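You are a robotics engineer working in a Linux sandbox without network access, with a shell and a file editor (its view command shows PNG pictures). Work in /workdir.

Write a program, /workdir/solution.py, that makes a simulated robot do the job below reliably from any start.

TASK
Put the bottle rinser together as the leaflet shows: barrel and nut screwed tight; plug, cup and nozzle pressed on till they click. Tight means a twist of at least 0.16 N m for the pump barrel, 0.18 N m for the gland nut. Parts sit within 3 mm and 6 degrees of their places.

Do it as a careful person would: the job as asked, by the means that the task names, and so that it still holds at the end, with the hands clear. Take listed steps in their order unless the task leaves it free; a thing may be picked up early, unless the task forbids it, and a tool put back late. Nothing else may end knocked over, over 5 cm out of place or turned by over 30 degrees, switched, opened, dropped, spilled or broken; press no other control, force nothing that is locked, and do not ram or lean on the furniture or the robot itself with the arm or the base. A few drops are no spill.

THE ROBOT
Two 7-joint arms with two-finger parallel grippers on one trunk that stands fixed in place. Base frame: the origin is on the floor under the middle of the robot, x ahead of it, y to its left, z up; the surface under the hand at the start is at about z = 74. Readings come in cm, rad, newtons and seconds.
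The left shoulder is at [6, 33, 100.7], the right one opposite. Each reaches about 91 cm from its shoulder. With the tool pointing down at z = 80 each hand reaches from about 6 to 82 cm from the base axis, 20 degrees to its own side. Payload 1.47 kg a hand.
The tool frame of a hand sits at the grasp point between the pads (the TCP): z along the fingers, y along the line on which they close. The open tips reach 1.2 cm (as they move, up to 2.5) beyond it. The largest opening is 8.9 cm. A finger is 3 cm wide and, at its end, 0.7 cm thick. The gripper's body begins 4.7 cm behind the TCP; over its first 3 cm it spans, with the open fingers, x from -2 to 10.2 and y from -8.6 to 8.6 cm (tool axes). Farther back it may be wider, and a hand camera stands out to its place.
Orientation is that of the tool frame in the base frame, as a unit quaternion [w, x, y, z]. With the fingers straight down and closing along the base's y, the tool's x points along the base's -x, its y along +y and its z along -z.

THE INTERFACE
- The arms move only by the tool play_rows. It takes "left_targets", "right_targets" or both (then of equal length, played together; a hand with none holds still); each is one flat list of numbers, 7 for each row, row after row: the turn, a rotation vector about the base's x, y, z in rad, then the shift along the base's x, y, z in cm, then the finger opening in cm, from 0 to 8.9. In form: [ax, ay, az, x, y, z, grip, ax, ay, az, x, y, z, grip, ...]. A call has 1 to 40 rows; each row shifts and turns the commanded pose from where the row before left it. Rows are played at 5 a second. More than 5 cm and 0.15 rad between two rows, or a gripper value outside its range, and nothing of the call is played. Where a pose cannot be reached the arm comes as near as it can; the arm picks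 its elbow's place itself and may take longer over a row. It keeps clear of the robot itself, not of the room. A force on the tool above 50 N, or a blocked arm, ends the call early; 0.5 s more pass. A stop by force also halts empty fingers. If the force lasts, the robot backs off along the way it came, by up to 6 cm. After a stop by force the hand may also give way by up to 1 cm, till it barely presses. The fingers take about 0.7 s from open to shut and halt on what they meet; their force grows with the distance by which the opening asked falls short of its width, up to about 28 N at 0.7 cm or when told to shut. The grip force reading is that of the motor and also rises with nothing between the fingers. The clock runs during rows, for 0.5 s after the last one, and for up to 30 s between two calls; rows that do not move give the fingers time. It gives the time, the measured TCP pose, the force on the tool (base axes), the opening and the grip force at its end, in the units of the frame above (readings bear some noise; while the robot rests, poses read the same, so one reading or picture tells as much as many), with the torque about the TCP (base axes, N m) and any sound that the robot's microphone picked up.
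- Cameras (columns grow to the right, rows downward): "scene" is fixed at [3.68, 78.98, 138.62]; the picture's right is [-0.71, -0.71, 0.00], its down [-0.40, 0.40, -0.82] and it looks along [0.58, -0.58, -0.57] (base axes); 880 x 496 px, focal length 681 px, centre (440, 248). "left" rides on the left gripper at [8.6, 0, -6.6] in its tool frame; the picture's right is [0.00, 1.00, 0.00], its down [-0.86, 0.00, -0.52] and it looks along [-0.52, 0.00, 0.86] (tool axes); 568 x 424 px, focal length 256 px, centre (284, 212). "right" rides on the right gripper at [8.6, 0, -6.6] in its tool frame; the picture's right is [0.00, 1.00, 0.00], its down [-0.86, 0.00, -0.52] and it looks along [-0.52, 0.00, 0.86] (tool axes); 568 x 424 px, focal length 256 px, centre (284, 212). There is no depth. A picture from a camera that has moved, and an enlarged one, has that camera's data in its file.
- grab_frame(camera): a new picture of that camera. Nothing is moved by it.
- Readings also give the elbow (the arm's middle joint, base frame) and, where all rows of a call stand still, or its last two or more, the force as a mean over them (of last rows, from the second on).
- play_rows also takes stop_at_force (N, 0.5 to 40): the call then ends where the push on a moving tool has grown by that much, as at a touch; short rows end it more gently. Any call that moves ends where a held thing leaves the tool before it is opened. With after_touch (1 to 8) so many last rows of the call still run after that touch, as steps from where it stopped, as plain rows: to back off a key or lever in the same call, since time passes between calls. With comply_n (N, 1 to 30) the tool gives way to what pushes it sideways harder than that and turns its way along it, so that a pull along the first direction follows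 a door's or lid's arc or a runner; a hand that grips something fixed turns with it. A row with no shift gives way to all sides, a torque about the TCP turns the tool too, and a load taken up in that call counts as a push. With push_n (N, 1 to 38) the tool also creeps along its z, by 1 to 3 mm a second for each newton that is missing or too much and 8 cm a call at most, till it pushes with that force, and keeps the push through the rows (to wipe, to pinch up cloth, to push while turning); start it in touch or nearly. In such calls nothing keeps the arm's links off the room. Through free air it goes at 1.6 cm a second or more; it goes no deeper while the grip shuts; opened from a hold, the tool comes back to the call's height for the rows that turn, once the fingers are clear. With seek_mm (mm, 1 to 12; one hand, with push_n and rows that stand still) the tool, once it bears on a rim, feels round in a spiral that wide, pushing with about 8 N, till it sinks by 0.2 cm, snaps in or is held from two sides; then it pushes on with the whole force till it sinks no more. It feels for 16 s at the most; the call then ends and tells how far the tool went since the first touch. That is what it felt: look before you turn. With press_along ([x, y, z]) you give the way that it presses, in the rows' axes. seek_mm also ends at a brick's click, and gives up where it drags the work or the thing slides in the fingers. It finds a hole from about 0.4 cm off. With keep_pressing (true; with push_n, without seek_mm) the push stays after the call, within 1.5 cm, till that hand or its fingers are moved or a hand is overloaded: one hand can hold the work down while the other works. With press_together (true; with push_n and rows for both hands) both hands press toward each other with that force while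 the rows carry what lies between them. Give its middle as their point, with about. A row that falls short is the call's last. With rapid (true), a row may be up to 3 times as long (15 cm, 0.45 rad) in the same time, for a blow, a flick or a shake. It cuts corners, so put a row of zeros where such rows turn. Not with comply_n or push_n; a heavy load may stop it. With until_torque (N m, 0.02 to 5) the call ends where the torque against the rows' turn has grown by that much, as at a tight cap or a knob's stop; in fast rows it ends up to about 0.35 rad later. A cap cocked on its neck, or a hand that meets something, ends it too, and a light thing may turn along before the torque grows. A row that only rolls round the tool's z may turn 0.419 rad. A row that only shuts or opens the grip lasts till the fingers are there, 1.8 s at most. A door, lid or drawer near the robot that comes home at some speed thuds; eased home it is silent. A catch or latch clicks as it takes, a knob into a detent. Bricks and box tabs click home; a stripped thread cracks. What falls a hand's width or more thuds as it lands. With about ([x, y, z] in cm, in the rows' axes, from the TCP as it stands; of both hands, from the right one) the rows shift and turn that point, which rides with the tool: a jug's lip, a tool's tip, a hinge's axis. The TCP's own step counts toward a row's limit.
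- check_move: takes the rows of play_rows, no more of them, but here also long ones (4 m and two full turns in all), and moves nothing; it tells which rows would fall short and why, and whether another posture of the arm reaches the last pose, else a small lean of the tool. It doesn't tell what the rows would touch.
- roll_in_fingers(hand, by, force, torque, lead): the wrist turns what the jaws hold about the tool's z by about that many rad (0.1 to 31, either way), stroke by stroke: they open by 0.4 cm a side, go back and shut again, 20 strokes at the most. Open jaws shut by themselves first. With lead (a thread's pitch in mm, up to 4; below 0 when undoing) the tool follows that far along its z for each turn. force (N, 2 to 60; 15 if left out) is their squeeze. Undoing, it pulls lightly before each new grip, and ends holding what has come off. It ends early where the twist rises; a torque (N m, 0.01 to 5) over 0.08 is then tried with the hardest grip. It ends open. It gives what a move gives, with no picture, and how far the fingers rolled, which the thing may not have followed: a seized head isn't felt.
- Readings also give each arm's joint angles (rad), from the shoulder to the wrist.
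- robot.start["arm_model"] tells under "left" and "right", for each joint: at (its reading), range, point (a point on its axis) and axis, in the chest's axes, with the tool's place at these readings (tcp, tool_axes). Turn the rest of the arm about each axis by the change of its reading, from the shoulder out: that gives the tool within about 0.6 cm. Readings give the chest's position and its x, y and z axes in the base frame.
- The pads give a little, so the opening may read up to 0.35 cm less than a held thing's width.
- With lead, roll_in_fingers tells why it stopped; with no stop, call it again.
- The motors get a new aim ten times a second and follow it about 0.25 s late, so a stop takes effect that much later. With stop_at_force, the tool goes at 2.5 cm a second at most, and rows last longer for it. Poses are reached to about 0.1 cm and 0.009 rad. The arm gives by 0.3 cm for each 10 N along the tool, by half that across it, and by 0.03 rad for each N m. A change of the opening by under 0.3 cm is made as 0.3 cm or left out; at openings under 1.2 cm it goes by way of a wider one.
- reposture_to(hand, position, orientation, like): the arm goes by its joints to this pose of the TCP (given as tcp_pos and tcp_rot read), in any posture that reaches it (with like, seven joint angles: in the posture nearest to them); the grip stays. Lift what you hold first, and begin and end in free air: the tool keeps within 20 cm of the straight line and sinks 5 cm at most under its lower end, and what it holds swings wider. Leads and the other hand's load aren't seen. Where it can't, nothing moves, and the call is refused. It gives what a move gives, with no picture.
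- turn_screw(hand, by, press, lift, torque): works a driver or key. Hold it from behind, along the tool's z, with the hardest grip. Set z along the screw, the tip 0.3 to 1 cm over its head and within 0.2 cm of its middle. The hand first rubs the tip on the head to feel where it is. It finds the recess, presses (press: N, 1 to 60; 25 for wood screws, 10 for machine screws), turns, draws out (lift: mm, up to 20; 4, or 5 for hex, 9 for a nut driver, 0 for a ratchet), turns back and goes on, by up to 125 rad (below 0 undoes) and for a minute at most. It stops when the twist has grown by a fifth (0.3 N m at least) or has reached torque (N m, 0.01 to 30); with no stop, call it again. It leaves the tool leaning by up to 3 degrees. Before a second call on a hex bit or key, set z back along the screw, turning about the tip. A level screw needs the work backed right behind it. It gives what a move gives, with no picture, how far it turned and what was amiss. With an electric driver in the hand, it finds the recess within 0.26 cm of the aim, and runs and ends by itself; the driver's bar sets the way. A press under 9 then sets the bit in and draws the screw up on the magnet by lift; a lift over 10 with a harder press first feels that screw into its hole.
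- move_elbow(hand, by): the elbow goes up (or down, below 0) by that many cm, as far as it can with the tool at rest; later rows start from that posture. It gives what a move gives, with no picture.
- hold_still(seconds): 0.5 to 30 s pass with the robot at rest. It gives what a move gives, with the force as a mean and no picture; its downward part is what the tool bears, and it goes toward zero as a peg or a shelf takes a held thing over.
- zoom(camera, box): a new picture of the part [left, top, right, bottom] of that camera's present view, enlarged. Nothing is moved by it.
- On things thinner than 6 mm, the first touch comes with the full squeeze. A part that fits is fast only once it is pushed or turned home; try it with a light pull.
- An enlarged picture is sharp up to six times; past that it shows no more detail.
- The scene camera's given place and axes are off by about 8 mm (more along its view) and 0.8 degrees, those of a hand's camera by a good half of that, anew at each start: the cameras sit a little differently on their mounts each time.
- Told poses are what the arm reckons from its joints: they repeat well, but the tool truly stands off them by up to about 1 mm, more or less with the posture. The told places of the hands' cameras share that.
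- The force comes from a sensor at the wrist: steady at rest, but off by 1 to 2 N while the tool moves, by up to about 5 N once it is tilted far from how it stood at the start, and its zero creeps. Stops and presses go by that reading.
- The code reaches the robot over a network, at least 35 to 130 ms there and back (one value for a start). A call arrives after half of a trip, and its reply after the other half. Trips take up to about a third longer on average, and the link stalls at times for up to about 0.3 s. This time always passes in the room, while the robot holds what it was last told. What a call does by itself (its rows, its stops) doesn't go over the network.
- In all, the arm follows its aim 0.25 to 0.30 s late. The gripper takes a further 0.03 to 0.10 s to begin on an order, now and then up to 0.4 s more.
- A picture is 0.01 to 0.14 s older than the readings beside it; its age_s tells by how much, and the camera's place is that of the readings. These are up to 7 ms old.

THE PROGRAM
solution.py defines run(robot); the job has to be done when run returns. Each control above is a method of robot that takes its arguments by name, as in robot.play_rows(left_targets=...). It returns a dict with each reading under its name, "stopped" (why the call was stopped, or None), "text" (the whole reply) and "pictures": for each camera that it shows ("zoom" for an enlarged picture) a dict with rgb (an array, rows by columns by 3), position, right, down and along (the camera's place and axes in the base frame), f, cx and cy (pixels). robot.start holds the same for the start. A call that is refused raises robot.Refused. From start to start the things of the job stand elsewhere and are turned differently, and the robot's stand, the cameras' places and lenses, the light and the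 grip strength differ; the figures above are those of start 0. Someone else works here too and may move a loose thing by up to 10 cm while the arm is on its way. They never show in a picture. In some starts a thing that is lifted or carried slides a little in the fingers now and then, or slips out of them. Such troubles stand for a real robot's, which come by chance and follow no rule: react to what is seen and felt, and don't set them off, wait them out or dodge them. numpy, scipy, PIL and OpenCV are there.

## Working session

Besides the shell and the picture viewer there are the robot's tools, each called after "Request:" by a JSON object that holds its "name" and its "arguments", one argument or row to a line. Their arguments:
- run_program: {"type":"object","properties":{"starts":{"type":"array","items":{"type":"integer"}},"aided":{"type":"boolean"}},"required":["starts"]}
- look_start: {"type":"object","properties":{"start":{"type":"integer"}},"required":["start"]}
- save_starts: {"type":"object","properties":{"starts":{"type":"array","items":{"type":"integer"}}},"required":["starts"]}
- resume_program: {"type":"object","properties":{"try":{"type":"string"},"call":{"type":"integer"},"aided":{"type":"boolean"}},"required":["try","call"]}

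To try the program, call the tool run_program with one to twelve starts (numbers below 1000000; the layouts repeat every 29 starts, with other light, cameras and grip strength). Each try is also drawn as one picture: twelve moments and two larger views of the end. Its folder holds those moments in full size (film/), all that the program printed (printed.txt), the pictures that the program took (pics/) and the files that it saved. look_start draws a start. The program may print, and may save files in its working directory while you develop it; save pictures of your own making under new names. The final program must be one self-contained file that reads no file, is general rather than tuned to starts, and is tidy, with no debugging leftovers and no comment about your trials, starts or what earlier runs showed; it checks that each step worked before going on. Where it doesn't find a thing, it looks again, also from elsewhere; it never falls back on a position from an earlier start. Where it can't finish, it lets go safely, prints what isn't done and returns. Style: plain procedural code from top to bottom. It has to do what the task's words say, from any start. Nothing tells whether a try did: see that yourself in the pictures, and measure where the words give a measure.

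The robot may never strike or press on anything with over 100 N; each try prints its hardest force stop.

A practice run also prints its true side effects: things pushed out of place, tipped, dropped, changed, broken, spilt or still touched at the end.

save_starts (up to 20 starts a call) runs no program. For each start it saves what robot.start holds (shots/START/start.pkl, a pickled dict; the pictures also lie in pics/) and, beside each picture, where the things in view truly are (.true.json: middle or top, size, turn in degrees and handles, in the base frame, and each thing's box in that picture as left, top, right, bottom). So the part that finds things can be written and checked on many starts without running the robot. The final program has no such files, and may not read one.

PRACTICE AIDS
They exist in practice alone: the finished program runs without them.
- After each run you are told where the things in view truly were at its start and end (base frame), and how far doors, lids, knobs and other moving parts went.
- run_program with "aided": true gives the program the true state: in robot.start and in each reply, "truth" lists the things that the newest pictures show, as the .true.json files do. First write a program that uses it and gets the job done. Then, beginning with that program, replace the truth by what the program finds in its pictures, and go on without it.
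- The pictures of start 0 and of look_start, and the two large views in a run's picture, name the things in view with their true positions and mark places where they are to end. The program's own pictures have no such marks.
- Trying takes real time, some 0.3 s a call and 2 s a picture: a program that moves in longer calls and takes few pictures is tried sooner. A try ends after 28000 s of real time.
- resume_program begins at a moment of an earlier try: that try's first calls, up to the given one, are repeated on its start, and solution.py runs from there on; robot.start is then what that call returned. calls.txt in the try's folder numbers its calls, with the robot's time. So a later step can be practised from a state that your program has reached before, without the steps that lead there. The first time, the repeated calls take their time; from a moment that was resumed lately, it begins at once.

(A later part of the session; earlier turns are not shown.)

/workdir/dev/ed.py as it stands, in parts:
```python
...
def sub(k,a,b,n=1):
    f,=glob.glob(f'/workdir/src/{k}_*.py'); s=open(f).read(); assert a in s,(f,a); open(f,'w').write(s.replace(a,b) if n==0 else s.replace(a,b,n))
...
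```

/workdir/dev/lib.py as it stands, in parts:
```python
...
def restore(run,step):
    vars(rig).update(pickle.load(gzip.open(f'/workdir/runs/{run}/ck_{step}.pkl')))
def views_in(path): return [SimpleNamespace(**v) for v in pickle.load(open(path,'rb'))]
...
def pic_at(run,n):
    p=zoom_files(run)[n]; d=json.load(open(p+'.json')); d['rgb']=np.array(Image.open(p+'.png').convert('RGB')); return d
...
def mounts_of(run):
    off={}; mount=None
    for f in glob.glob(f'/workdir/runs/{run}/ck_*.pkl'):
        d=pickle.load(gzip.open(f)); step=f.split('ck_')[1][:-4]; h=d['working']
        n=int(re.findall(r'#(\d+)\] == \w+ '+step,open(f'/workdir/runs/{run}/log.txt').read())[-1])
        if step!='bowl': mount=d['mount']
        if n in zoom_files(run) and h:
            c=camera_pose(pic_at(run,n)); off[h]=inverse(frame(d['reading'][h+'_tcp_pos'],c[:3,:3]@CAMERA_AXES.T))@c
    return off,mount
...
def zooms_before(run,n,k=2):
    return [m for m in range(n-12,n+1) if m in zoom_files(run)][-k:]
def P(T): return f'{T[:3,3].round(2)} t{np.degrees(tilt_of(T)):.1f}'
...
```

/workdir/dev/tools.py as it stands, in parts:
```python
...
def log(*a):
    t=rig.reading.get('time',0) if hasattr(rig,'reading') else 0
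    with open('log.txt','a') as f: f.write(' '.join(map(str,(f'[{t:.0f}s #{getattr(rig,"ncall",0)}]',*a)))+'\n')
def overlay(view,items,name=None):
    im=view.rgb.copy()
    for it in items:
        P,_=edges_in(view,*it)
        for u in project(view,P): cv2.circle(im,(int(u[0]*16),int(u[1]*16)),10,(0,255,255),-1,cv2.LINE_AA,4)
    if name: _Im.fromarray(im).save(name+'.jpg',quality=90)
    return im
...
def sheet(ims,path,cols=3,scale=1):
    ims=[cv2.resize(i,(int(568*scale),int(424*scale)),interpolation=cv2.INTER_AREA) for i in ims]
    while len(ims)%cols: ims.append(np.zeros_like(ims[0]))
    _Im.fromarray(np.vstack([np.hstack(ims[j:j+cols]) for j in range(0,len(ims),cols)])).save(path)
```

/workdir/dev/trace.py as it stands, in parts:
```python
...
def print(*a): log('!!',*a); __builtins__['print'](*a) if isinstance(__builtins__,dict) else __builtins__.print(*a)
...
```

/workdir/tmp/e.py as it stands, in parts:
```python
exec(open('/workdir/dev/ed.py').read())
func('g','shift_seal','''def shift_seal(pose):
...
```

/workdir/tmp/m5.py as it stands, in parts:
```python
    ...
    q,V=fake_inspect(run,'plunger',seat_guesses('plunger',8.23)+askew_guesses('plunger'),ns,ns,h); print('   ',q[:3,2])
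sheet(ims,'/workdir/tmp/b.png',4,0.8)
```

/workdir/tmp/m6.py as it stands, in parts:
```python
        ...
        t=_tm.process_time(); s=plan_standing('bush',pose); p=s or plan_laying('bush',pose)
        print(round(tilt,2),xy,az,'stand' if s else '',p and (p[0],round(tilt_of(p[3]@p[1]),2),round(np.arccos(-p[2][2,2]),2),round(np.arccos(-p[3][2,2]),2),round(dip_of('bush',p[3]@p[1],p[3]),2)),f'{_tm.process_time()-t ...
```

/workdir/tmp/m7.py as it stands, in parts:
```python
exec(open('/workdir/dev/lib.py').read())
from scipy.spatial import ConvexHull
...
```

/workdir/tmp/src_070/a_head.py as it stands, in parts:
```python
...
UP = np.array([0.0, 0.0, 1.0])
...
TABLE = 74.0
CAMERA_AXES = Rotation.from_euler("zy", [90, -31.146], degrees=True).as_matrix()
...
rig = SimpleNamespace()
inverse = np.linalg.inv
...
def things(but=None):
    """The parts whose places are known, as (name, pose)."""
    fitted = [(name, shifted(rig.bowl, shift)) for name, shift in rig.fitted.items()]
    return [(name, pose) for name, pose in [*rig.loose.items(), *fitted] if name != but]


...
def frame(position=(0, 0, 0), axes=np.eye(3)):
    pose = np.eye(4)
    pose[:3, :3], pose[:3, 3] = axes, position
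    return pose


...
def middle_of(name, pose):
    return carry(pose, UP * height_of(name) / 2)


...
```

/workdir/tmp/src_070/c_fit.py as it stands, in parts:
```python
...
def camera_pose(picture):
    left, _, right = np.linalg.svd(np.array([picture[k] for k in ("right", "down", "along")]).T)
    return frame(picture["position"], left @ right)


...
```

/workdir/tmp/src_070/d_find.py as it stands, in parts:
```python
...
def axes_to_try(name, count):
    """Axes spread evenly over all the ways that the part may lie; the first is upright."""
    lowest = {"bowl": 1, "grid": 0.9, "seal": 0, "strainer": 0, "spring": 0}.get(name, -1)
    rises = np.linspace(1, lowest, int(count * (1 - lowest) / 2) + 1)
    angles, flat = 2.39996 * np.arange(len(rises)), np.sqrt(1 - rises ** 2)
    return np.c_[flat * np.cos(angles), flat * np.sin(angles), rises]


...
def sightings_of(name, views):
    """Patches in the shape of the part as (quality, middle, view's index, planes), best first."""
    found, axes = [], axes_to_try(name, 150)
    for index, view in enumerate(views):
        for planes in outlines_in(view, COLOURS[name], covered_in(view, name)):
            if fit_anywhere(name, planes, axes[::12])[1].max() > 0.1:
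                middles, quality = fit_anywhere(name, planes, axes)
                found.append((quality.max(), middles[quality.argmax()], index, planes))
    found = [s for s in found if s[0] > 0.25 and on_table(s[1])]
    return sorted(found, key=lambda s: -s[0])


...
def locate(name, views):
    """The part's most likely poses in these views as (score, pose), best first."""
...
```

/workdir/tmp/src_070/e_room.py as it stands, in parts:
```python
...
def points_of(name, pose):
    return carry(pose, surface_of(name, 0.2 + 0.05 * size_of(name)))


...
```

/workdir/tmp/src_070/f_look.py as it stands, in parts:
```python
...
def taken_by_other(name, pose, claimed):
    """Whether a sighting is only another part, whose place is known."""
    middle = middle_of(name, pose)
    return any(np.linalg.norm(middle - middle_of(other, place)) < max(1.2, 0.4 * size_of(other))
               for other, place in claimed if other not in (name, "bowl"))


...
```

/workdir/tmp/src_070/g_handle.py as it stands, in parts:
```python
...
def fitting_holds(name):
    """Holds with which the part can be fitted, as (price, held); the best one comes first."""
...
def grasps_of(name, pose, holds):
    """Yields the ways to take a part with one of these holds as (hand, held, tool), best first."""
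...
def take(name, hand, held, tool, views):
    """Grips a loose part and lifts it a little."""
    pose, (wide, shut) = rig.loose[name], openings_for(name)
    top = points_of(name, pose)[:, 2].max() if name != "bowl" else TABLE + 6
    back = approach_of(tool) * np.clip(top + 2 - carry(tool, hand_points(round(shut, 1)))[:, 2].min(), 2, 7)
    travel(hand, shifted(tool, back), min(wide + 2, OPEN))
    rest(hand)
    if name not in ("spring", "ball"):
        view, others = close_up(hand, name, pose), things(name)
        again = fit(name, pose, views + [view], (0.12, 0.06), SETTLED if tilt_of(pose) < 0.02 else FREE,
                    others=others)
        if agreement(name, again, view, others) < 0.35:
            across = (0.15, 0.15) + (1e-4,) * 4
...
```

View /workdir/tmp/a.png

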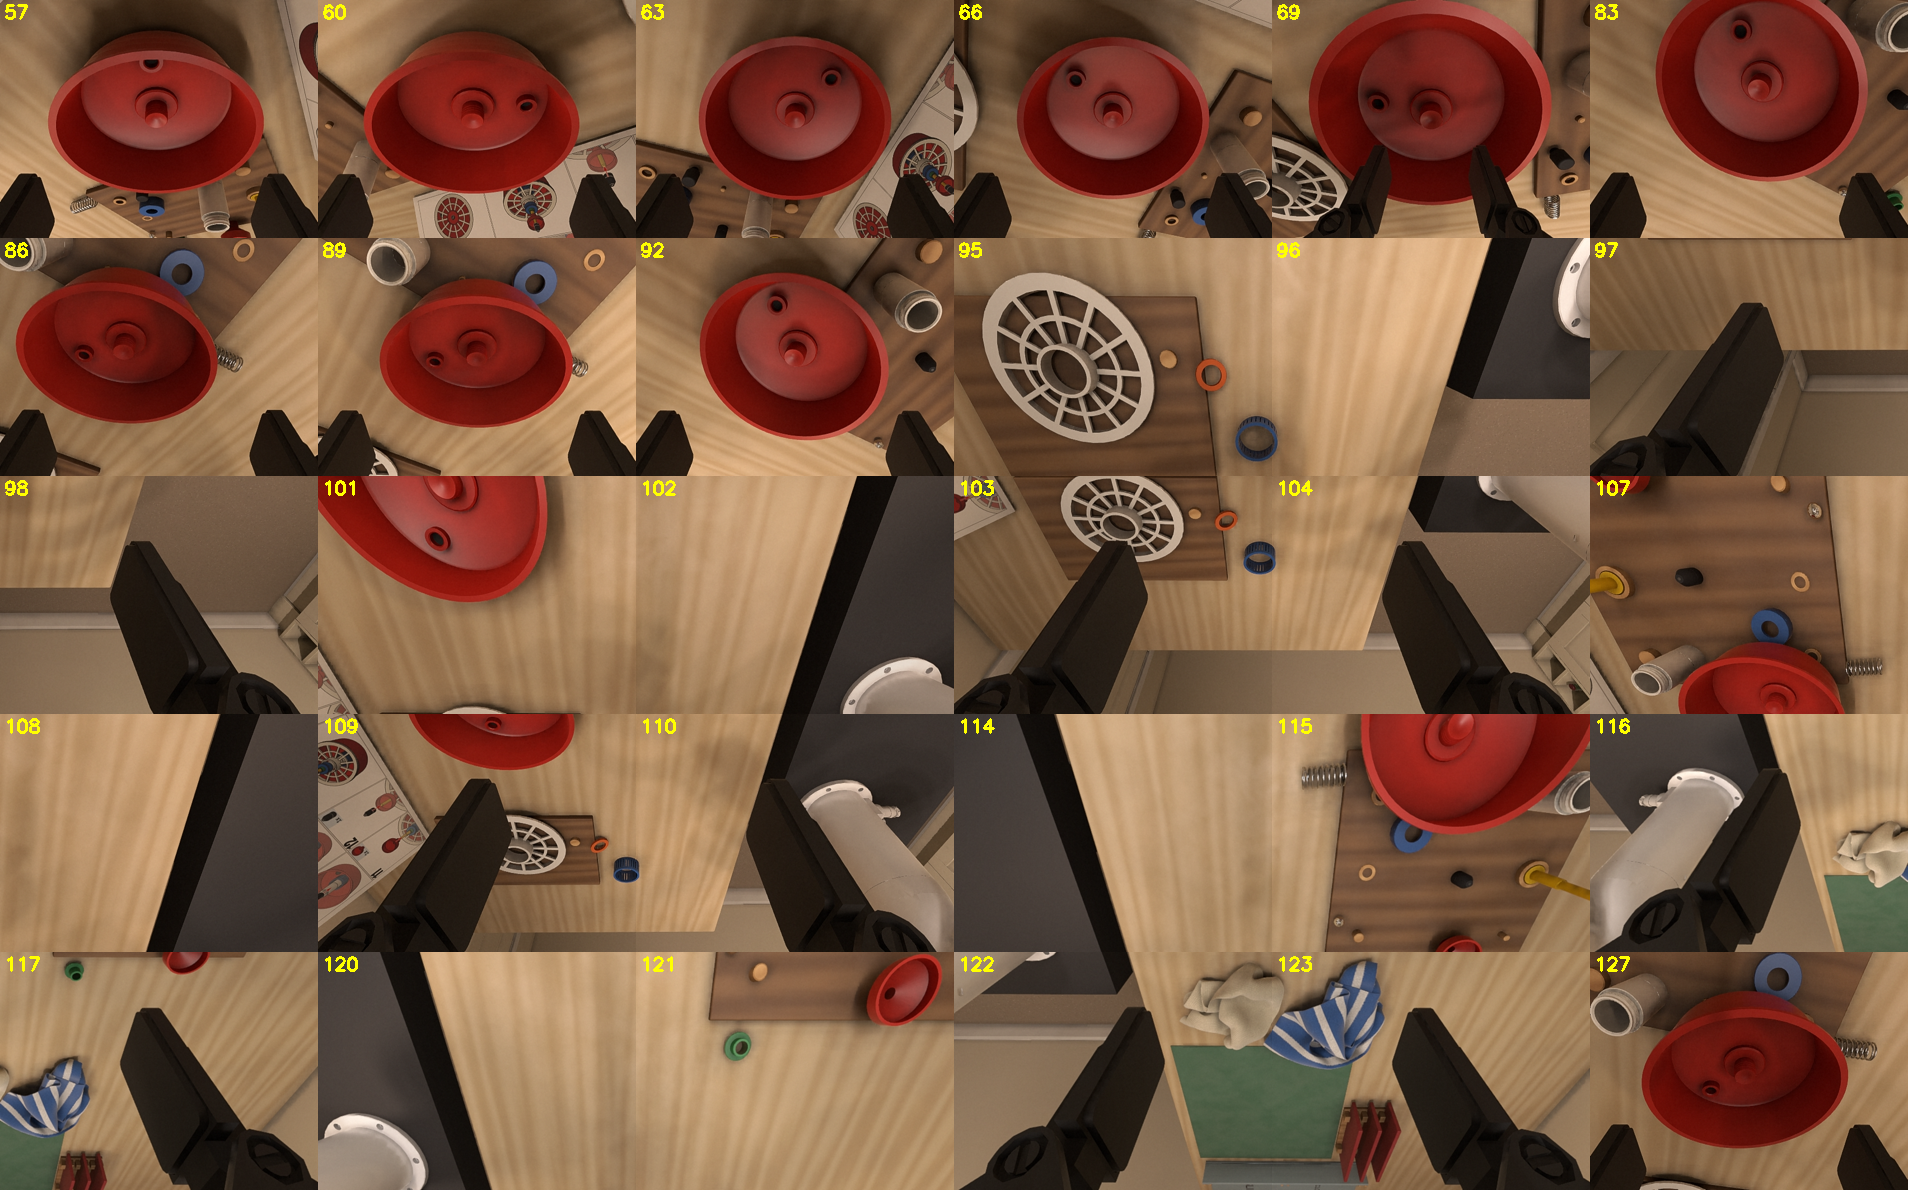

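```bash
cd /workdir && python3 - <<'E'
exec(open('dev/ed.py').read())
sub('d','lowest = {"bowl": 1, "grid": 0.9,','lowest = {"bowl": 0.8, "grid": 0.9,')
sub('d','''    found, axes = [], axes_to_try(name, 150)
''','''    found, axes = [], UP[None] if name == "bowl" else axes_to_try(name, 150)
''')
sub('g','''    top = points_of(name, pose)[:, 2].max() if name != "bowl" else TABLE + 6
''','''    top = points_of(name, pose)[:, 2].max()
''')
E
grep -n "def rest_error" -A16 src/d_find.py; sed -n 31,58p src/e_room.py; cat > tmp/m8.py <<'E'
exec(open('/workdir/dev/lib.py').read())
run='070_start153'; restore(run,'bowl'); ims=[]
for f in sorted(glob.glob(f'/workdir/runs/{run}/miss*.pkl')):
    V=views_in(f); t=_tm.process_time(); r=locate('bowl',V); s,p=r[0]
    print(f[-11:],[(round(s,2),P(p)) for s,p in r],middle_of('bowl',p).round(2),taken_by_other('bowl',p,things()),f'{_tm.process_time()-t:.1f}s')
    ims+=[overlay(v,[('bowl',p)]) for v in V]; rig.loose['bowl']=p
    for hand,held,tool in islice(grasps_of('bowl',p,fitting_holds('bowl')),1): print('   grasp',hand,P(tool),round(tool[2,1],2))
sheet(ims,'/workdir/tmp/b.png',4,0.8)
for run in sorted(x.split('/')[-1] for x in glob.glob('/workdir/runs/070_*')):
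    try:
        restore(run,'bowl'); log_=open(f'/workdir/runs/{run}/log.txt').read(); n=int(re.findall(r'#(\d+)\]   look bowl',log_)[0]); M0=frame([8.6,0,-6.6],CAMERA_AXES); out=[]
        off,_=mounts_of(run)
        for h in off:
            V=[]
            for k in zooms_before(run,n):
                p=pic_at(run,k); tool=camera_pose(p)@inverse(off[h]); V.append(SimpleNamespace(hand=h,rgb=p['rgb'],f=p['f'],blurred={},tool=tool,centre=np.array([p['cx'],p['cy']])-0.5,camera=tool@rig.mount[h],opening=8.9))
            r=locate('bowl',V); out.append(r[0])
        s,p=max(out,key=lambda x:x[0]); print(run,round(s,2),P(p),'| before',re.findall(r'look bowl (.*)',log_)[0])
    except Exception as e: print(run,'skip',repr(e))
E
timeout 100 python3 tmp/m8.py
```

```text
108:def rest_error(name, pose):
109-    """How far the part floats over what it could lie on, is sunk into it, or overhangs it."""
110-    points = carry(pose, surface_of(name, 0.08 * size_of(name)))
111-    gaps = points[:, 2] - floor_under(points + 0.2 * CIRCLE[::8, None])
112-    bearing = points[gaps.min(axis=0) < max(gaps.min(), 0) + 0.2] - middle_of(name, pose)
113-    overhang = (bearing @ CIRCLE.T).min(axis=0).max() - 0.15 * size_of(name)
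114-    return max(gaps.min(), -gaps.max(axis=0).min(), overhang, 0)
115-
116-
117-# ---------------------------------------------------------------- finding the parts
118-
119-def scale_of(view):
120-    """About how many pixels a cm takes on the table."""
121-    ray = view.camera[:3, :3] @ np.r_[(view.rgb.shape[1::-1] - 2 * view.centre) / 2 / view.f, 1]
122-    return view.f * -ray[2] / (view.camera[2, 3] - TABLE - 2)
123-
124-

def obstacles(but=None):
    return np.concatenate([points_of(*thing) for thing in things(but)] + [np.zeros((0, 3))])


def clearance(tool, opening, points):
    """How far the hand stays from the furniture and from these points, up to 0.6 cm."""
    local = hand_points(round(opening, 1))
    hand = carry(tool, local) + np.outer(np.where(local[:, 2] > -1, 0.12, -0.4), UP)
    hand = hand[(hand[:, 2] < TABLE + 3) | (hand[:, 0] > rig.leaflet[0, 3] - 8)]
    room = 0.0
    for margin in (0.15, 0.35, 0.6):
        if (hand[:, 2] < rig.ground[cells_of(hand + margin * CIRCLE[::8, None])]).any():
            break
        room = margin
    near = carry(inverse(tool), points)
    near = near[(np.abs(near - [2.5, 0, -14]) < [9.5, 9.5, 18]).all(axis=1), None]
    boxes = hand_boxes(opening)
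    outside = np.maximum(boxes[:, 0] - near, near - boxes[:, 1]).clip(0)
    return np.linalg.norm(outside, axis=2).min(initial=room)


def rise_needed(points, margin=1.5):
    """How far these points must rise to pass over everything; below 0 if they could sink."""
    rise = (rig.ground[cells_of(points + [margin, 0, 0])] - points[:, 2]).max()
    for name, pose in things():
        middle, cloud = middle_of(name, pose), points_of(name, pose)
        radius = np.linalg.norm(cloud[:, :2] - middle[:2], axis=1).max()
miss136.pkl [(np.float64(0.53), '[58.64  9.29 75.54] t12.7')] [58.36  9.89 78.46] False 0.2s
   grasp left [58.25 10.1  79.53] t167.3 0.0
miss180.pkl [(np.float64(0.54), '[58.65  9.28 75.54] t12.9')] [58.35  9.88 78.47] False 0.1s
   grasp left [58.25 10.1  79.54] t167.1 0.0
miss224.pkl [(np.float64(0.53), '[58.66  9.28 75.54] t12.8')] [58.37  9.88 78.46] False 0.1s
   grasp left [58.26 10.1  79.53] t167.2 0.0
/miss92.pkl [(np.float64(0.54), '[58.63  9.28 75.54] t12.7')] [58.35  9.88 78.47] False 0.2s
   grasp left [58.24 10.09 79.54] t167.3 0.0
070_start138 0.78 [59.55  3.34 74.  ] t0.0 | before [59.38 3.38 74.00] t0.0 scores [0.85]
070_start145 0.82 [59.52 23.5  74.  ] t0.0 | before [59.52 23.53 74.00] t0.0 scores [0.86]
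070_start146 0.76 [68.38 14.27 74.  ] t0.0 | before [68.43 14.24 74.00] t0.0 scores [0.81]
070_start147 0.73 [63.98  6.5  74.  ] t0.0 | before [64.00 6.59 74.00] t0.0 scores [0.75]
070_start148 0.8 [64.81 12.33 74.  ] t0.0 | before [64.74 12.32 74.00] t0.0 scores [0.84]
070_start149 0.76 [55.22  4.15 74.  ] t0.0 | before [55.18 4.29 74.00] t0.0 scores [0.84]
070_start150 0.8 [64.96 18.35 74.  ] t0.0 | before [64.93 18.31 74.00] t0.0 scores [0.84 0.01 0.01]
070_start151 0.72 [71.84  7.51 74.  ] t0.0 | before [71.91 7.55 74.00] t0.0 scores [0.78]
070_start152 0.82 [66.41 16.56 74.  ] t0.0 | before [66.41 16.58 74.00] t0.0 scores [0.85]
070_start153 0.74 [69.01 19.19 74.  ] t0.0 | before [69.08 19.36 74.00] t0.0 scores [0.82]
070_start154 0.8 [65.06 22.05 74.  ] t0.0 | before [65.15 21.92 74.00] t0.0 scores [0.84]
070_start157 0.76 [56.71 17.74 74.  ] t0.0 | before [56.64 17.73 74.00] t0.0 scores [0.80]
```

View /workdir/tmp/b.png

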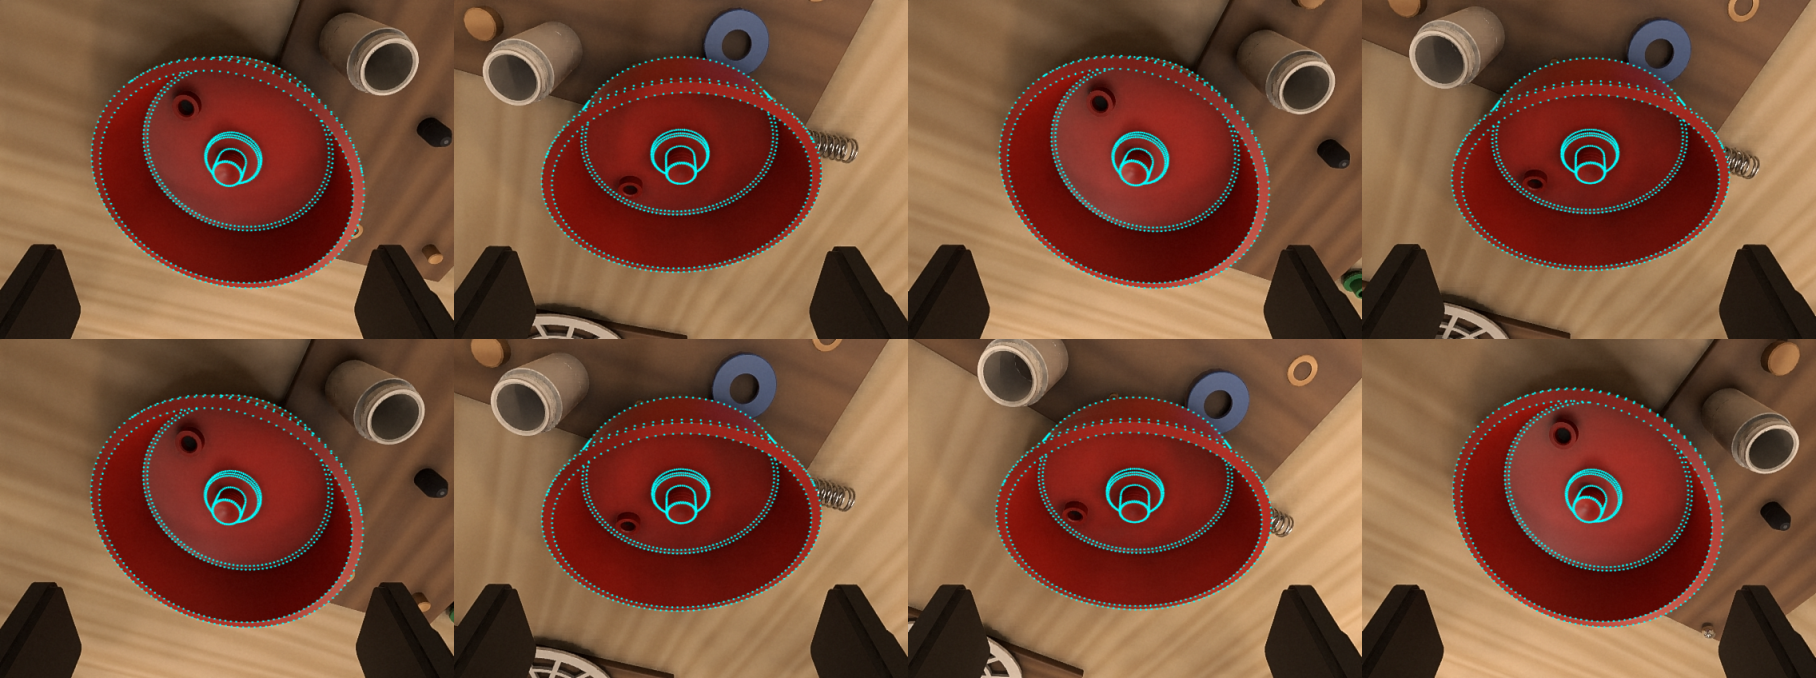

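```bash
cd /workdir && ls && cat mk.sh && diff -q solution.py tmp/cand_070.py; wc -l solution.py src/*; cat tmp/res.py
```

```text
__pycache__
data
dev
lg.sh
mk.sh
pics
runs
shots
sl.sh
solution.py
src
start0
tmp
#!/bin/sh
cd /workdir
cat src/[a-h]_*.py "$@" > solution.py
python3 -m py_compile solution.py
  2334 solution.py
   182 src/a_head.py
   144 src/b_arm.py
   240 src/c_fit.py
   347 src/d_find.py
   207 src/e_room.py
   271 src/f_look.py
   374 src/g_handle.py
   569 src/h_job.py
  4668 total

_INJ=set()
def _practise(n):
    p=np.array(rig.robot.start['pictures']['right']['position'])
    if n in _INJ or min(np.linalg.norm(p-q) for q in ([31.98,-34.8,116.79],[34.04,-17.86,113.51]))>0.8: return False
    _INJ.add(n); log('  PRACTISE',n); return True
@_wrap('lay_in')
def _(f,n):
    if n=='strainer' and 'seal' in rig.fitted and n in rig.fitted and _practise(n):
        rig.loose[n]=fitted_pose(n); del rig.fitted[n]
        h=fetch(n); enter(h,n,np.array([0.5,0.0])); leave(h)
    return f(n)
@_wrap('leave')
def _(f,h):
    if rig.held[h][0]=='plunger' and _practise('plunger'):
        c=carry(held_pose(h),[0,0,0.43]); a=rig.aim[h]
        play(h,rows_through(h,[frame(c+0.45*k*UP,turn(0.48*k*a[:3,1]))@frame(-c)@a for k in np.linspace(0.1,1,10)],0.6),stop_at_force=9); rest(h); log('  tipped',_P(held_pose(h)))
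    return f(h)
```

```bash
cd /workdir && cat dev/trace.py dev/tools.py; ls; ls runs 2>/dev/null | tail -20
```

```text
# ======================== development tracer
import traceback as _tb
cv2.setNumThreads(1)
_N={'rinser bowl':'bowl','strainer ring':'strainer','seal ring':'seal','valve ball':'ball','guide bush':'bush','drip grid':'grid','drain plug':'plug','pump barrel':'barrel','gland nut':'nut','bottle cup':'cup','spray nozzle':'nozzle'}
TR={}; _SH=[]; _LAST=[]; _AG=[]
def _f(x,n=2): return '['+' '.join(f'{v:.{n}f}' for v in np.ravel(x))+']'
def _P(T): return 'None' if T is None else f'{_f(T[:3,3])} t{np.degrees(tilt_of(T)):.1f}'
def _err(n,T): return f' err{_f(middle_of(n,T)-TR[n]["centre"])} tt{TR[n]["tilt"]}' if n in TR and T is not None else ''
def shot(v,items,label):
    im=overlay(v,items); im=cv2.resize(im,(378,282),interpolation=cv2.INTER_AREA); cv2.putText(im,f'{rig.ncall} {label}',(4,16),0,0.5,(255,255,0),1,cv2.LINE_AA)
    _os.makedirs('dbg',exist_ok=True); _Im.fromarray(im).save(f'dbg/{rig.ncall:04d}_{len(_SH)%10}_{label.replace(" ","_")}.jpg',quality=85); _SH.append(0)
def _wrap(name):
    def deco(w):
        f=globals()[name]; globals()[name]=lambda *a,**k:w(f,*a,**k)
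    return deco
@_wrap('call')
def _(f,control,**a):
    rig.ncall=getattr(rig,'ncall',0)+1; r=f(control,**a)
    if isinstance(r.get('truth'),list):
        for t in r['truth']: TR[_N.get(t['name'],t['name'])]=t
    h=a.get('hand') or ('left' if 'left_targets' in a else 'right' if 'right_targets' in a else None)
    ex=[l for l in r['text'].split('\n') if l.startswith(('heard','stopped')) or 'short' in l]
    if h and getattr(rig,'_v',0): log('      .',control,h,_f(r[h+'_tcp_pos']),r[h+'_finger_gap'],r[h+'_finger_force'],_f(r[h+'_contact_force'],1),TR.get('seal',{}).get('centre'))
    if h and (ex or control=='reposture_to'): log('      ',control,h,{k:v for k,v in a.items() if k in('push_n','stop_at_force','until_torque')},_f(r[h+'_tcp_pos']),' | '.join(ex).replace('; the commanded pose is now the measured one','').replace('the force on the tool changed by as much as was asked','touch')[:200])
    return r
@_wrap('zoom_on')
def _(f,*a): v=f(*a); _LAST.append(v); del _LAST[:-6]; return v
@_wrap('agreement')
def _(f,*a): s=f(*a); _AG.append((s,a)); del _AG[:-200]; return s
@_wrap('travel')
def _(f,hand,goal,*a):
    f(hand,goal,*a); j=posture_for(hand,goal); d=joints_of(hand)-j; e=difference(tool_pose(hand),goal)
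    if abs(d[[4,6]]).max()>0.7 or np.linalg.norm(e[3:])>0.4 or np.linalg.norm(e[:3])>0.03: log('      posture',hand,_f(joints_of(hand),1),'planned',_f(j,1),'off',_f(e))
@_wrap('calibrate')
def _(f,hand,bowl,count):
    m=rig.mount[hand]
    try: b=f(hand,bowl,count)
    finally: log('  calib',hand,_f(difference(rig.mount[hand],m)*np.repeat([57.3,1],3)),'agree',_f([s for s,_ in _AG[-count:]]))
    log('    bowl',_P(b)+_err('bowl',b)); return b
@_wrap('find_parts')
def _(f,views):
    t=_tm.process_time(); f(views); log(f'  parts {_tm.process_time()-t:.0f}s',' '.join(f'{n}{_f(middle_of(n,p)[:2],0)}'+(f'!{np.linalg.norm(middle_of(n,p)-TR[n]["centre"]):.1f}' if n in TR and np.linalg.norm(middle_of(n,p)-TR[n]["centre"])>1 else '') for n,p in rig.loose.items()),'missing',[n for n in COLOURS if n not in rig.loose and n not in rig.fitted])
    _pk.dump([{**vars(v),'blurred':{}} for v in views],open(f'survey{rig.surveys}.pkl','wb')) if rig.surveys>1 else None
_LOC=[]
@_wrap('locate')
def _(f,n,vs): r=f(n,vs); _LOC[:]=[r,vs]; return r
@_wrap('look_closely')
def _(f,n,g):
    vs=f(n,g); p=rig.loose[n] if vs else None
    log('  look',n,_P(p)+_err(n,p),'scores',_f([s for s,_ in _LOC[0][:3]]))
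    for v in _LOC[1]: shot(v,[(n,p)] if vs else [],'look '+n)
    if not vs: _pk.dump([{**vars(v),'blurred':{}} for v in _LOC[1]],open(f'miss{rig.ncall}.pkl','wb'))
    return vs
@_wrap('take')
def _(f,n,hand,held,tool,views):
    log('  take',n,hand,f'pitch {pitch_of(held):.2f} lean {np.degrees(np.arccos(-tool[2,2].clip(-1,1))):.0f} roll {np.degrees(tool[2,1]):.0f} clear {clearance(tool,openings_for(n)[0],obstacles(n)):.2f}',_f(held[:3,3])); f(n,hand,held,tool,views)
@_wrap('lift_out')
def _(f,n,p): r=f(n,p); log('  lift out',n,_P(p),r); return r
@_wrap('is_held')
def _(f,hand):
    n,h0=rig.held[hand]; _AG.clear()
    try: return f(hand)
    finally:
        h=rig.held[hand][1]
        if _AG: s,a=max(_AG,key=lambda x:x[0]); shot(a[2],[(n,a[1])],'held '+n)
        log('    held',n,'gap',opening_of(hand),rig.reading[hand+'_finger_force'],'moved',_f(middle_of(n,h)-middle_of(n,h0)),f'{np.degrees(pitch_of(h)-pitch_of(h0)):.1f}deg agree',_f([s for s,_ in _AG]))
@_wrap('put_down')
def _(f,hand,place): n=rig.held[hand][0]; f(hand,place); log('  put down',n,_P(rig.loose[n]),f'low {lowest_of(n,rig.loose[n]):.2f}')
@_wrap('hover')
def _(f,hand,n):
    b=rig.bowl; _AG.clear(); f(hand,n); log('    hover',n,'bowl moved',_f((rig.bowl-b)[:2,3]),f'{_AG[-1][0]:.2f}' if _AG else '')
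@_wrap('see_guide')
def _(f,hand,n):
    _AG.clear(); m=f(hand,n); rig._mid=m
    if _AG: s,a=max(_AG,key=lambda x:x[0]); shot(a[2],[(a[0],a[1],a[3])],'guide '+n); log('    guide',n,_f((m-over_seat(n,0))[:2]),_f([s for s,_ in _AG]))
    return m
@_wrap('enter')
def _(f,h,n,aside): r=f(h,n,aside); log('  enter',n,aside,r,_P(shifted(held_pose(h),-rig._mid)),'F',_f(rig.reading[h+'_mean force'],1)); return r
@_wrap('shift_seal')
def _(f,p):
    log('  shift seal',_P(p)); r=f(p); log('  shifted seal',r,_P(rig.loose['seal'])); return r
@_wrap('make_room')
def _(f,n): log('  make room',n,neighbours_of(n,rig.loose[n])); return f(n)
@_wrap('note_fall')
def _(f,h): n=rig.held[h][0]; p=held_pose(h); f(h); log('  fell',n,_P(p),'fitted' if n in rig.fitted else 'loose')
@_wrap('align')
def _(f,hand,goal,point,*a):
    c=rig.ncall; f(hand,goal,point,*a); e=np.linalg.norm((carry(tool_pose(hand),point)-carry(goal,point))[:2])
    if rig.ncall-c>10 or e>0.06: log('      align',(rig.ncall-c)//2,f'{e:.3f}')
@_wrap('inspect')
def _(f,n,g):
    p=f(n,g); ag=_AG[-2*(len(g)+2):]; k=int(np.argmax([ag[2*i][0]+ag[2*i+1][0] for i in range(len(ag)//2)]))
    for s,a in ag[2*k:2*k+2]: shot(a[2],[(n,a[1],a[3])],'check '+n)
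    log('  inspect',n,_P(p and None if False else (None if p is None else shifted(p,-(rig.drain if n=='plug' else 0*UP)))),_f([s for s,_ in ag[2*k:2*k+2]]),'true',_f(np.array(TR[n]['centre'])-TR['bowl']['centre']+[0,0,3-height_of(n)/2],1) if n in TR and 'bowl' in TR else ''); return p
@_wrap('see_screwed')
def _(f,hand,n):
    try: f(hand,n)
    finally:
        s,a=max(_AG[-3:],key=lambda x:x[0]); log('    screwed',n,_f(rig.fitted.get(n,0)),f't{np.degrees(tilt_of(a[1])):.1f} {s:.2f}',_f(rig.bowl[:2,3])); shot(a[2],[(a[0],a[1],a[3])],'screw '+n)
_TW=[]; _TZ=[]
@_wrap('twist_on')
def _(f,*a): t=f(*a); _TW.append(t); _TZ.append(tool_pose(a[0])[2,3]); return t
@_wrap('tighten')
def _(f,*a): _TW.clear(); _TZ.clear(); t=f(*a); log('  tighten',f'{t:.2f}',_f(np.array(_TW)-_TW[0]),'z',_f(np.array(_TZ)-_TZ[0],1)); return t
@_wrap('press')
def _(f,h,n): z=tool_pose(h)[2,3]; r=f(h,n); log('  press',r,f'{tool_pose(h)[2,3]-z:.2f}'); return r
@_wrap('shows_in_bore')
def _(f,v,n): r=f(v,n); shot(v,[],'bore '+n); _pk.dump(({**vars(v),'blurred':{}},rig.bowl),open(f'bore_{n}_{rig.ncall}.pkl','wb')); log('  bore',n,r); return r
@_wrap('find_drain')
def _(f,views): f(views); log('  drain',_f(rig.drain),f'{np.linalg.norm(rig.drain):.2f}',_f([s for s,_ in _AG[-2:]]))
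def print(*a): log('!!',*a); __builtins__['print'](*a) if isinstance(__builtins__,dict) else __builtins__.print(*a)
_SKIP=('robot','reading','ncall')
@_wrap('persist')
def _(f,step,*a):
    log('==',step.__name__,*a,f'cpu {_tm.process_time():.0f}')
    if a and step is not park: _pk.dump({k:(v.astype(np.float16) if k=='ground' and False else v) for k,v in vars(rig).items() if k not in('robot',) and k!='reading'}|{'reading':{k:v for k,v in rig.reading.items() if k!='pictures'}},__import__('gzip').open(f'ck_{a[0]}.pkl','wb',1))
    return f(step,*a)
_run=run
def run(robot):
    global STEPS
    try:
        if globals().get('RESUME'):
            d,n=RESUME; vars(rig).update(_pk.load(__import__('gzip').open(f'/workdir/runs/{d}/ck_{n}.pkl'))); rig.robot=robot
            steps=list(STEPS)[[s for s,_ in STEPS].index(n):]
            for s,fn in steps:
                if not persist(fn,s) or s==globals().get('UNTIL'): break
        else:
            if globals().get('UNTIL'): STEPS=STEPS[:[s for s,_ in STEPS].index(UNTIL)+1]
            _run(robot)
    except Exception: log('CRASH',_tb.format_exc()); raise
    log('END',f'cpu {_tm.process_time():.0f}')
@_wrap('has_caught')
def _(f,h,n): _AG.clear(); r=f(h,n); log('  caught',n,r,_f([s for s,_ in _AG]),_f([a[1][2,3] for _,a in _AG])); return r

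# ======================== development helpers
import pickle as _pk, time as _tm, os as _os, re as _re
from PIL import Image as _Im
np.set_printoptions(precision=3,suppress=True,linewidth=200)
_LOG=[]
def log(*a):
    t=rig.reading.get('time',0) if hasattr(rig,'reading') else 0
    with open('log.txt','a') as f: f.write(' '.join(map(str,(f'[{t:.0f}s #{getattr(rig,"ncall",0)}]',*a)))+'\n')
def overlay(view,items,name=None):
    im=view.rgb.copy()
    for it in items:
        P,_=edges_in(view,*it)
        for u in project(view,P): cv2.circle(im,(int(u[0]*16),int(u[1]*16)),10,(0,255,255),-1,cv2.LINE_AA,4)
    if name: _Im.fromarray(im).save(name+'.jpg',quality=90)
    return im
def keep(view,name):
    d=dict(vars(view)); d['blurred']={}; _pk.dump(d,open(name+'.pkl','wb'))
def loadview(f): return SimpleNamespace(**_pk.load(open(f,'rb')))
def brief(r,h):
    ex=[l for l in r['text'].split('\n') if not l.startswith(('chest','left_','right_','time','left joints','right joints'))]
    return f"{h} p{np.array(r[h+'_tcp_pos'])} F{r.get(h+'_mean force',r[h+'_contact_force'])} M{r[h+'_torque']} gap {r[h+'_finger_gap']} {r[h+'_finger_force']} "+' | '.join(ex)
def sheet(ims,path,cols=3,scale=1):
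    ims=[cv2.resize(i,(int(568*scale),int(424*scale)),interpolation=cv2.INTER_AREA) for i in ims]
    while len(ims)%cols: ims.append(np.zeros_like(ims[0]))
    _Im.fromarray(np.vstack([np.hstack(ims[j:j+cols]) for j in range(0,len(ims),cols)])).save(path)
__pycache__
data
dev
lg.sh
mk.sh
pics
runs
shots
sl.sh
solution.py
src
start0
tmp
069_start138
069_start139
069_start140
069_start141
069_start142
069_start143
069_start144
069_start157
070_start138
070_start145
070_start146
070_start147
070_start148
070_start149
070_start150
070_start151
070_start152
070_start153
070_start154
070_start157
```

```bash
cd /workdir && cat src/[a-h]_*.py > tmp/cand_071.py && diff tmp/cand_070.py tmp/cand_071.py; cat runs/070_start153/log.txt | tail -50; sed -n 66,90p runs/070_start153/calls.txt | cut -c1-200; ls runs/070_start153
```

```text
760c760
<     lowest = {"bowl": 1, "grid": 0.9, "seal": 0, "strainer": 0, "spring": 0}.get(name, -1)
---
>     lowest = {"bowl": 0.8, "grid": 0.9, "seal": 0, "strainer": 0, "spring": 0}.get(name, -1)
814c814
<     found, axes = [], axes_to_try(name, 150)
---
>     found, axes = [], UP[None] if name == "bowl" else axes_to_try(name, 150)
1610c1610
<     top = points_of(name, pose)[:, 2].max() if name != "bowl" else TABLE + 6
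---
>     top = points_of(name, pose)[:, 2].max()
[0s #0] == get_ready cpu 0
[2s #1]        reposture_to left {} [27.97 42.05 99.98] 
[4s #2]        reposture_to right {} [28.00 -42.02 99.97] 
[52s #46]   calib right [0.34 -0.04 0.03 -0.55 -0.15 0.37] agree [0.62 0.61 0.62 0.57]
[52s #46]     bowl [68.99 19.48 74.00] t0.0
[83s #60]   calib left [-0.18 -0.09 -0.07 -0.53 0.31 0.93] agree [0.62 0.57 0.75 0.63]
[83s #60]     bowl [69.08 19.35 74.00] t0.0
[83s #60]   parts 13s bowl[69 19] grid[64 42] cup[66 -14] bush[53 -19] strainer[44 51] barrel[69 5] nut[58 1] seal[49 43] nozzle[65 -5] plug[59 7] plunger[74 -4] spring[47 6] ball[51 -10] missing []
[83s #60] == set_up_bowl bowl cpu 19
[106s #66]   look bowl [69.08 19.36 74.00] t0.0 scores [0.82]
[106s #66]   take bowl left pitch -0.00 lean 0 roll 0 clear 0.60 [0.00 0.00 4.10]
[119s #75]     held bowl gap 2.17 27.7 moved [0.00 0.00 0.00] 0.0deg agree []
[122s #77]        play_rows left {} [54.81 8.77 87.24] stopped in row 7 (left hand): the held thing left the tool
[122s #77] !! the left hand was stopped: stopped in row 7 (left hand): the held thing left the tool; the commanded pose is now the measured one
[124s #78]   fell bowl [54.72 8.65 83.04] t1.9 loose
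[140s #92]   look bowl None scores [0.26]
[166s #123]   parts 15s bowl[58 10] cup[67 -14] grid[64 42] bush[53 -19] strainer[44 51] seal[49 43] barrel[69 5] nozzle[65 -5] nut[57 1] spring[47 6] plunger[73 -4] plug[69 38] ball[51 -10] missing []
[199s #136]   look bowl None scores [0.27]
[224s #167]   parts 12s bowl[58 10] cup[67 -14] grid[64 42] bush[53 -19] strainer[44 51] seal[49 43] barrel[69 5] nozzle[65 -5] plunger[74 -4] nut[57 1] spring[47 6] plug[70 5] ball[51 -10] missing []
[256s #180]   look bowl None scores [0.27]
[280s #211]   parts 13s bowl[58 10] grid[64 43] cup[67 -14] strainer[44 51] bush[53 -19] seal[49 43] barrel[69 5] nozzle[65 -5] plunger[74 -4] nut[57 1] spring[47 6] plug[63 46] ball[51 -10] missing []
[313s #224]   look bowl None scores [0.26]
[313s #224] !! the bowl is nowhere to be seen
[316s #227] == park left cpu 62
[320s #228] !! Not fitted: bowl, strainer, plug, seal, barrel, ball, spring, plunger, bush, nut, grid, cup, nozzle
[320s #228] END cpu 63
66 106.3 s zoom
67 108.6 s play_rows
68 109.6 s hold_still
69 109.7 s zoom
70 110.9 s play_rows
71 114.0 s play_rows
72 115.1 s hold_still
73 116.5 s play_rows
74 118.0 s play_rows
75 119.0 s hold_still
76 120.4 s play_rows
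77 122.2 s play_rows
78 123.8 s hold_still
79 124.5 s play_rows
80 125.3 s play_rows
81 127.5 s play_rows
82 128.6 s hold_still
83 128.7 s zoom
84 131.7 s play_rows
85 132.7 s hold_still
86 132.8 s zoom
87 134.0 s play_rows
88 135.0 s hold_still
89 135.1 s zoom
90 138.5 s play_rows
calls.txt
ck_bowl.pkl
dbg
film
film.png
log.txt
miss136.pkl
miss180.pkl
miss224.pkl
miss92.pkl
pics
printed.txt
solution.py
survey2.pkl
survey3.pkl
survey4.pkl
```

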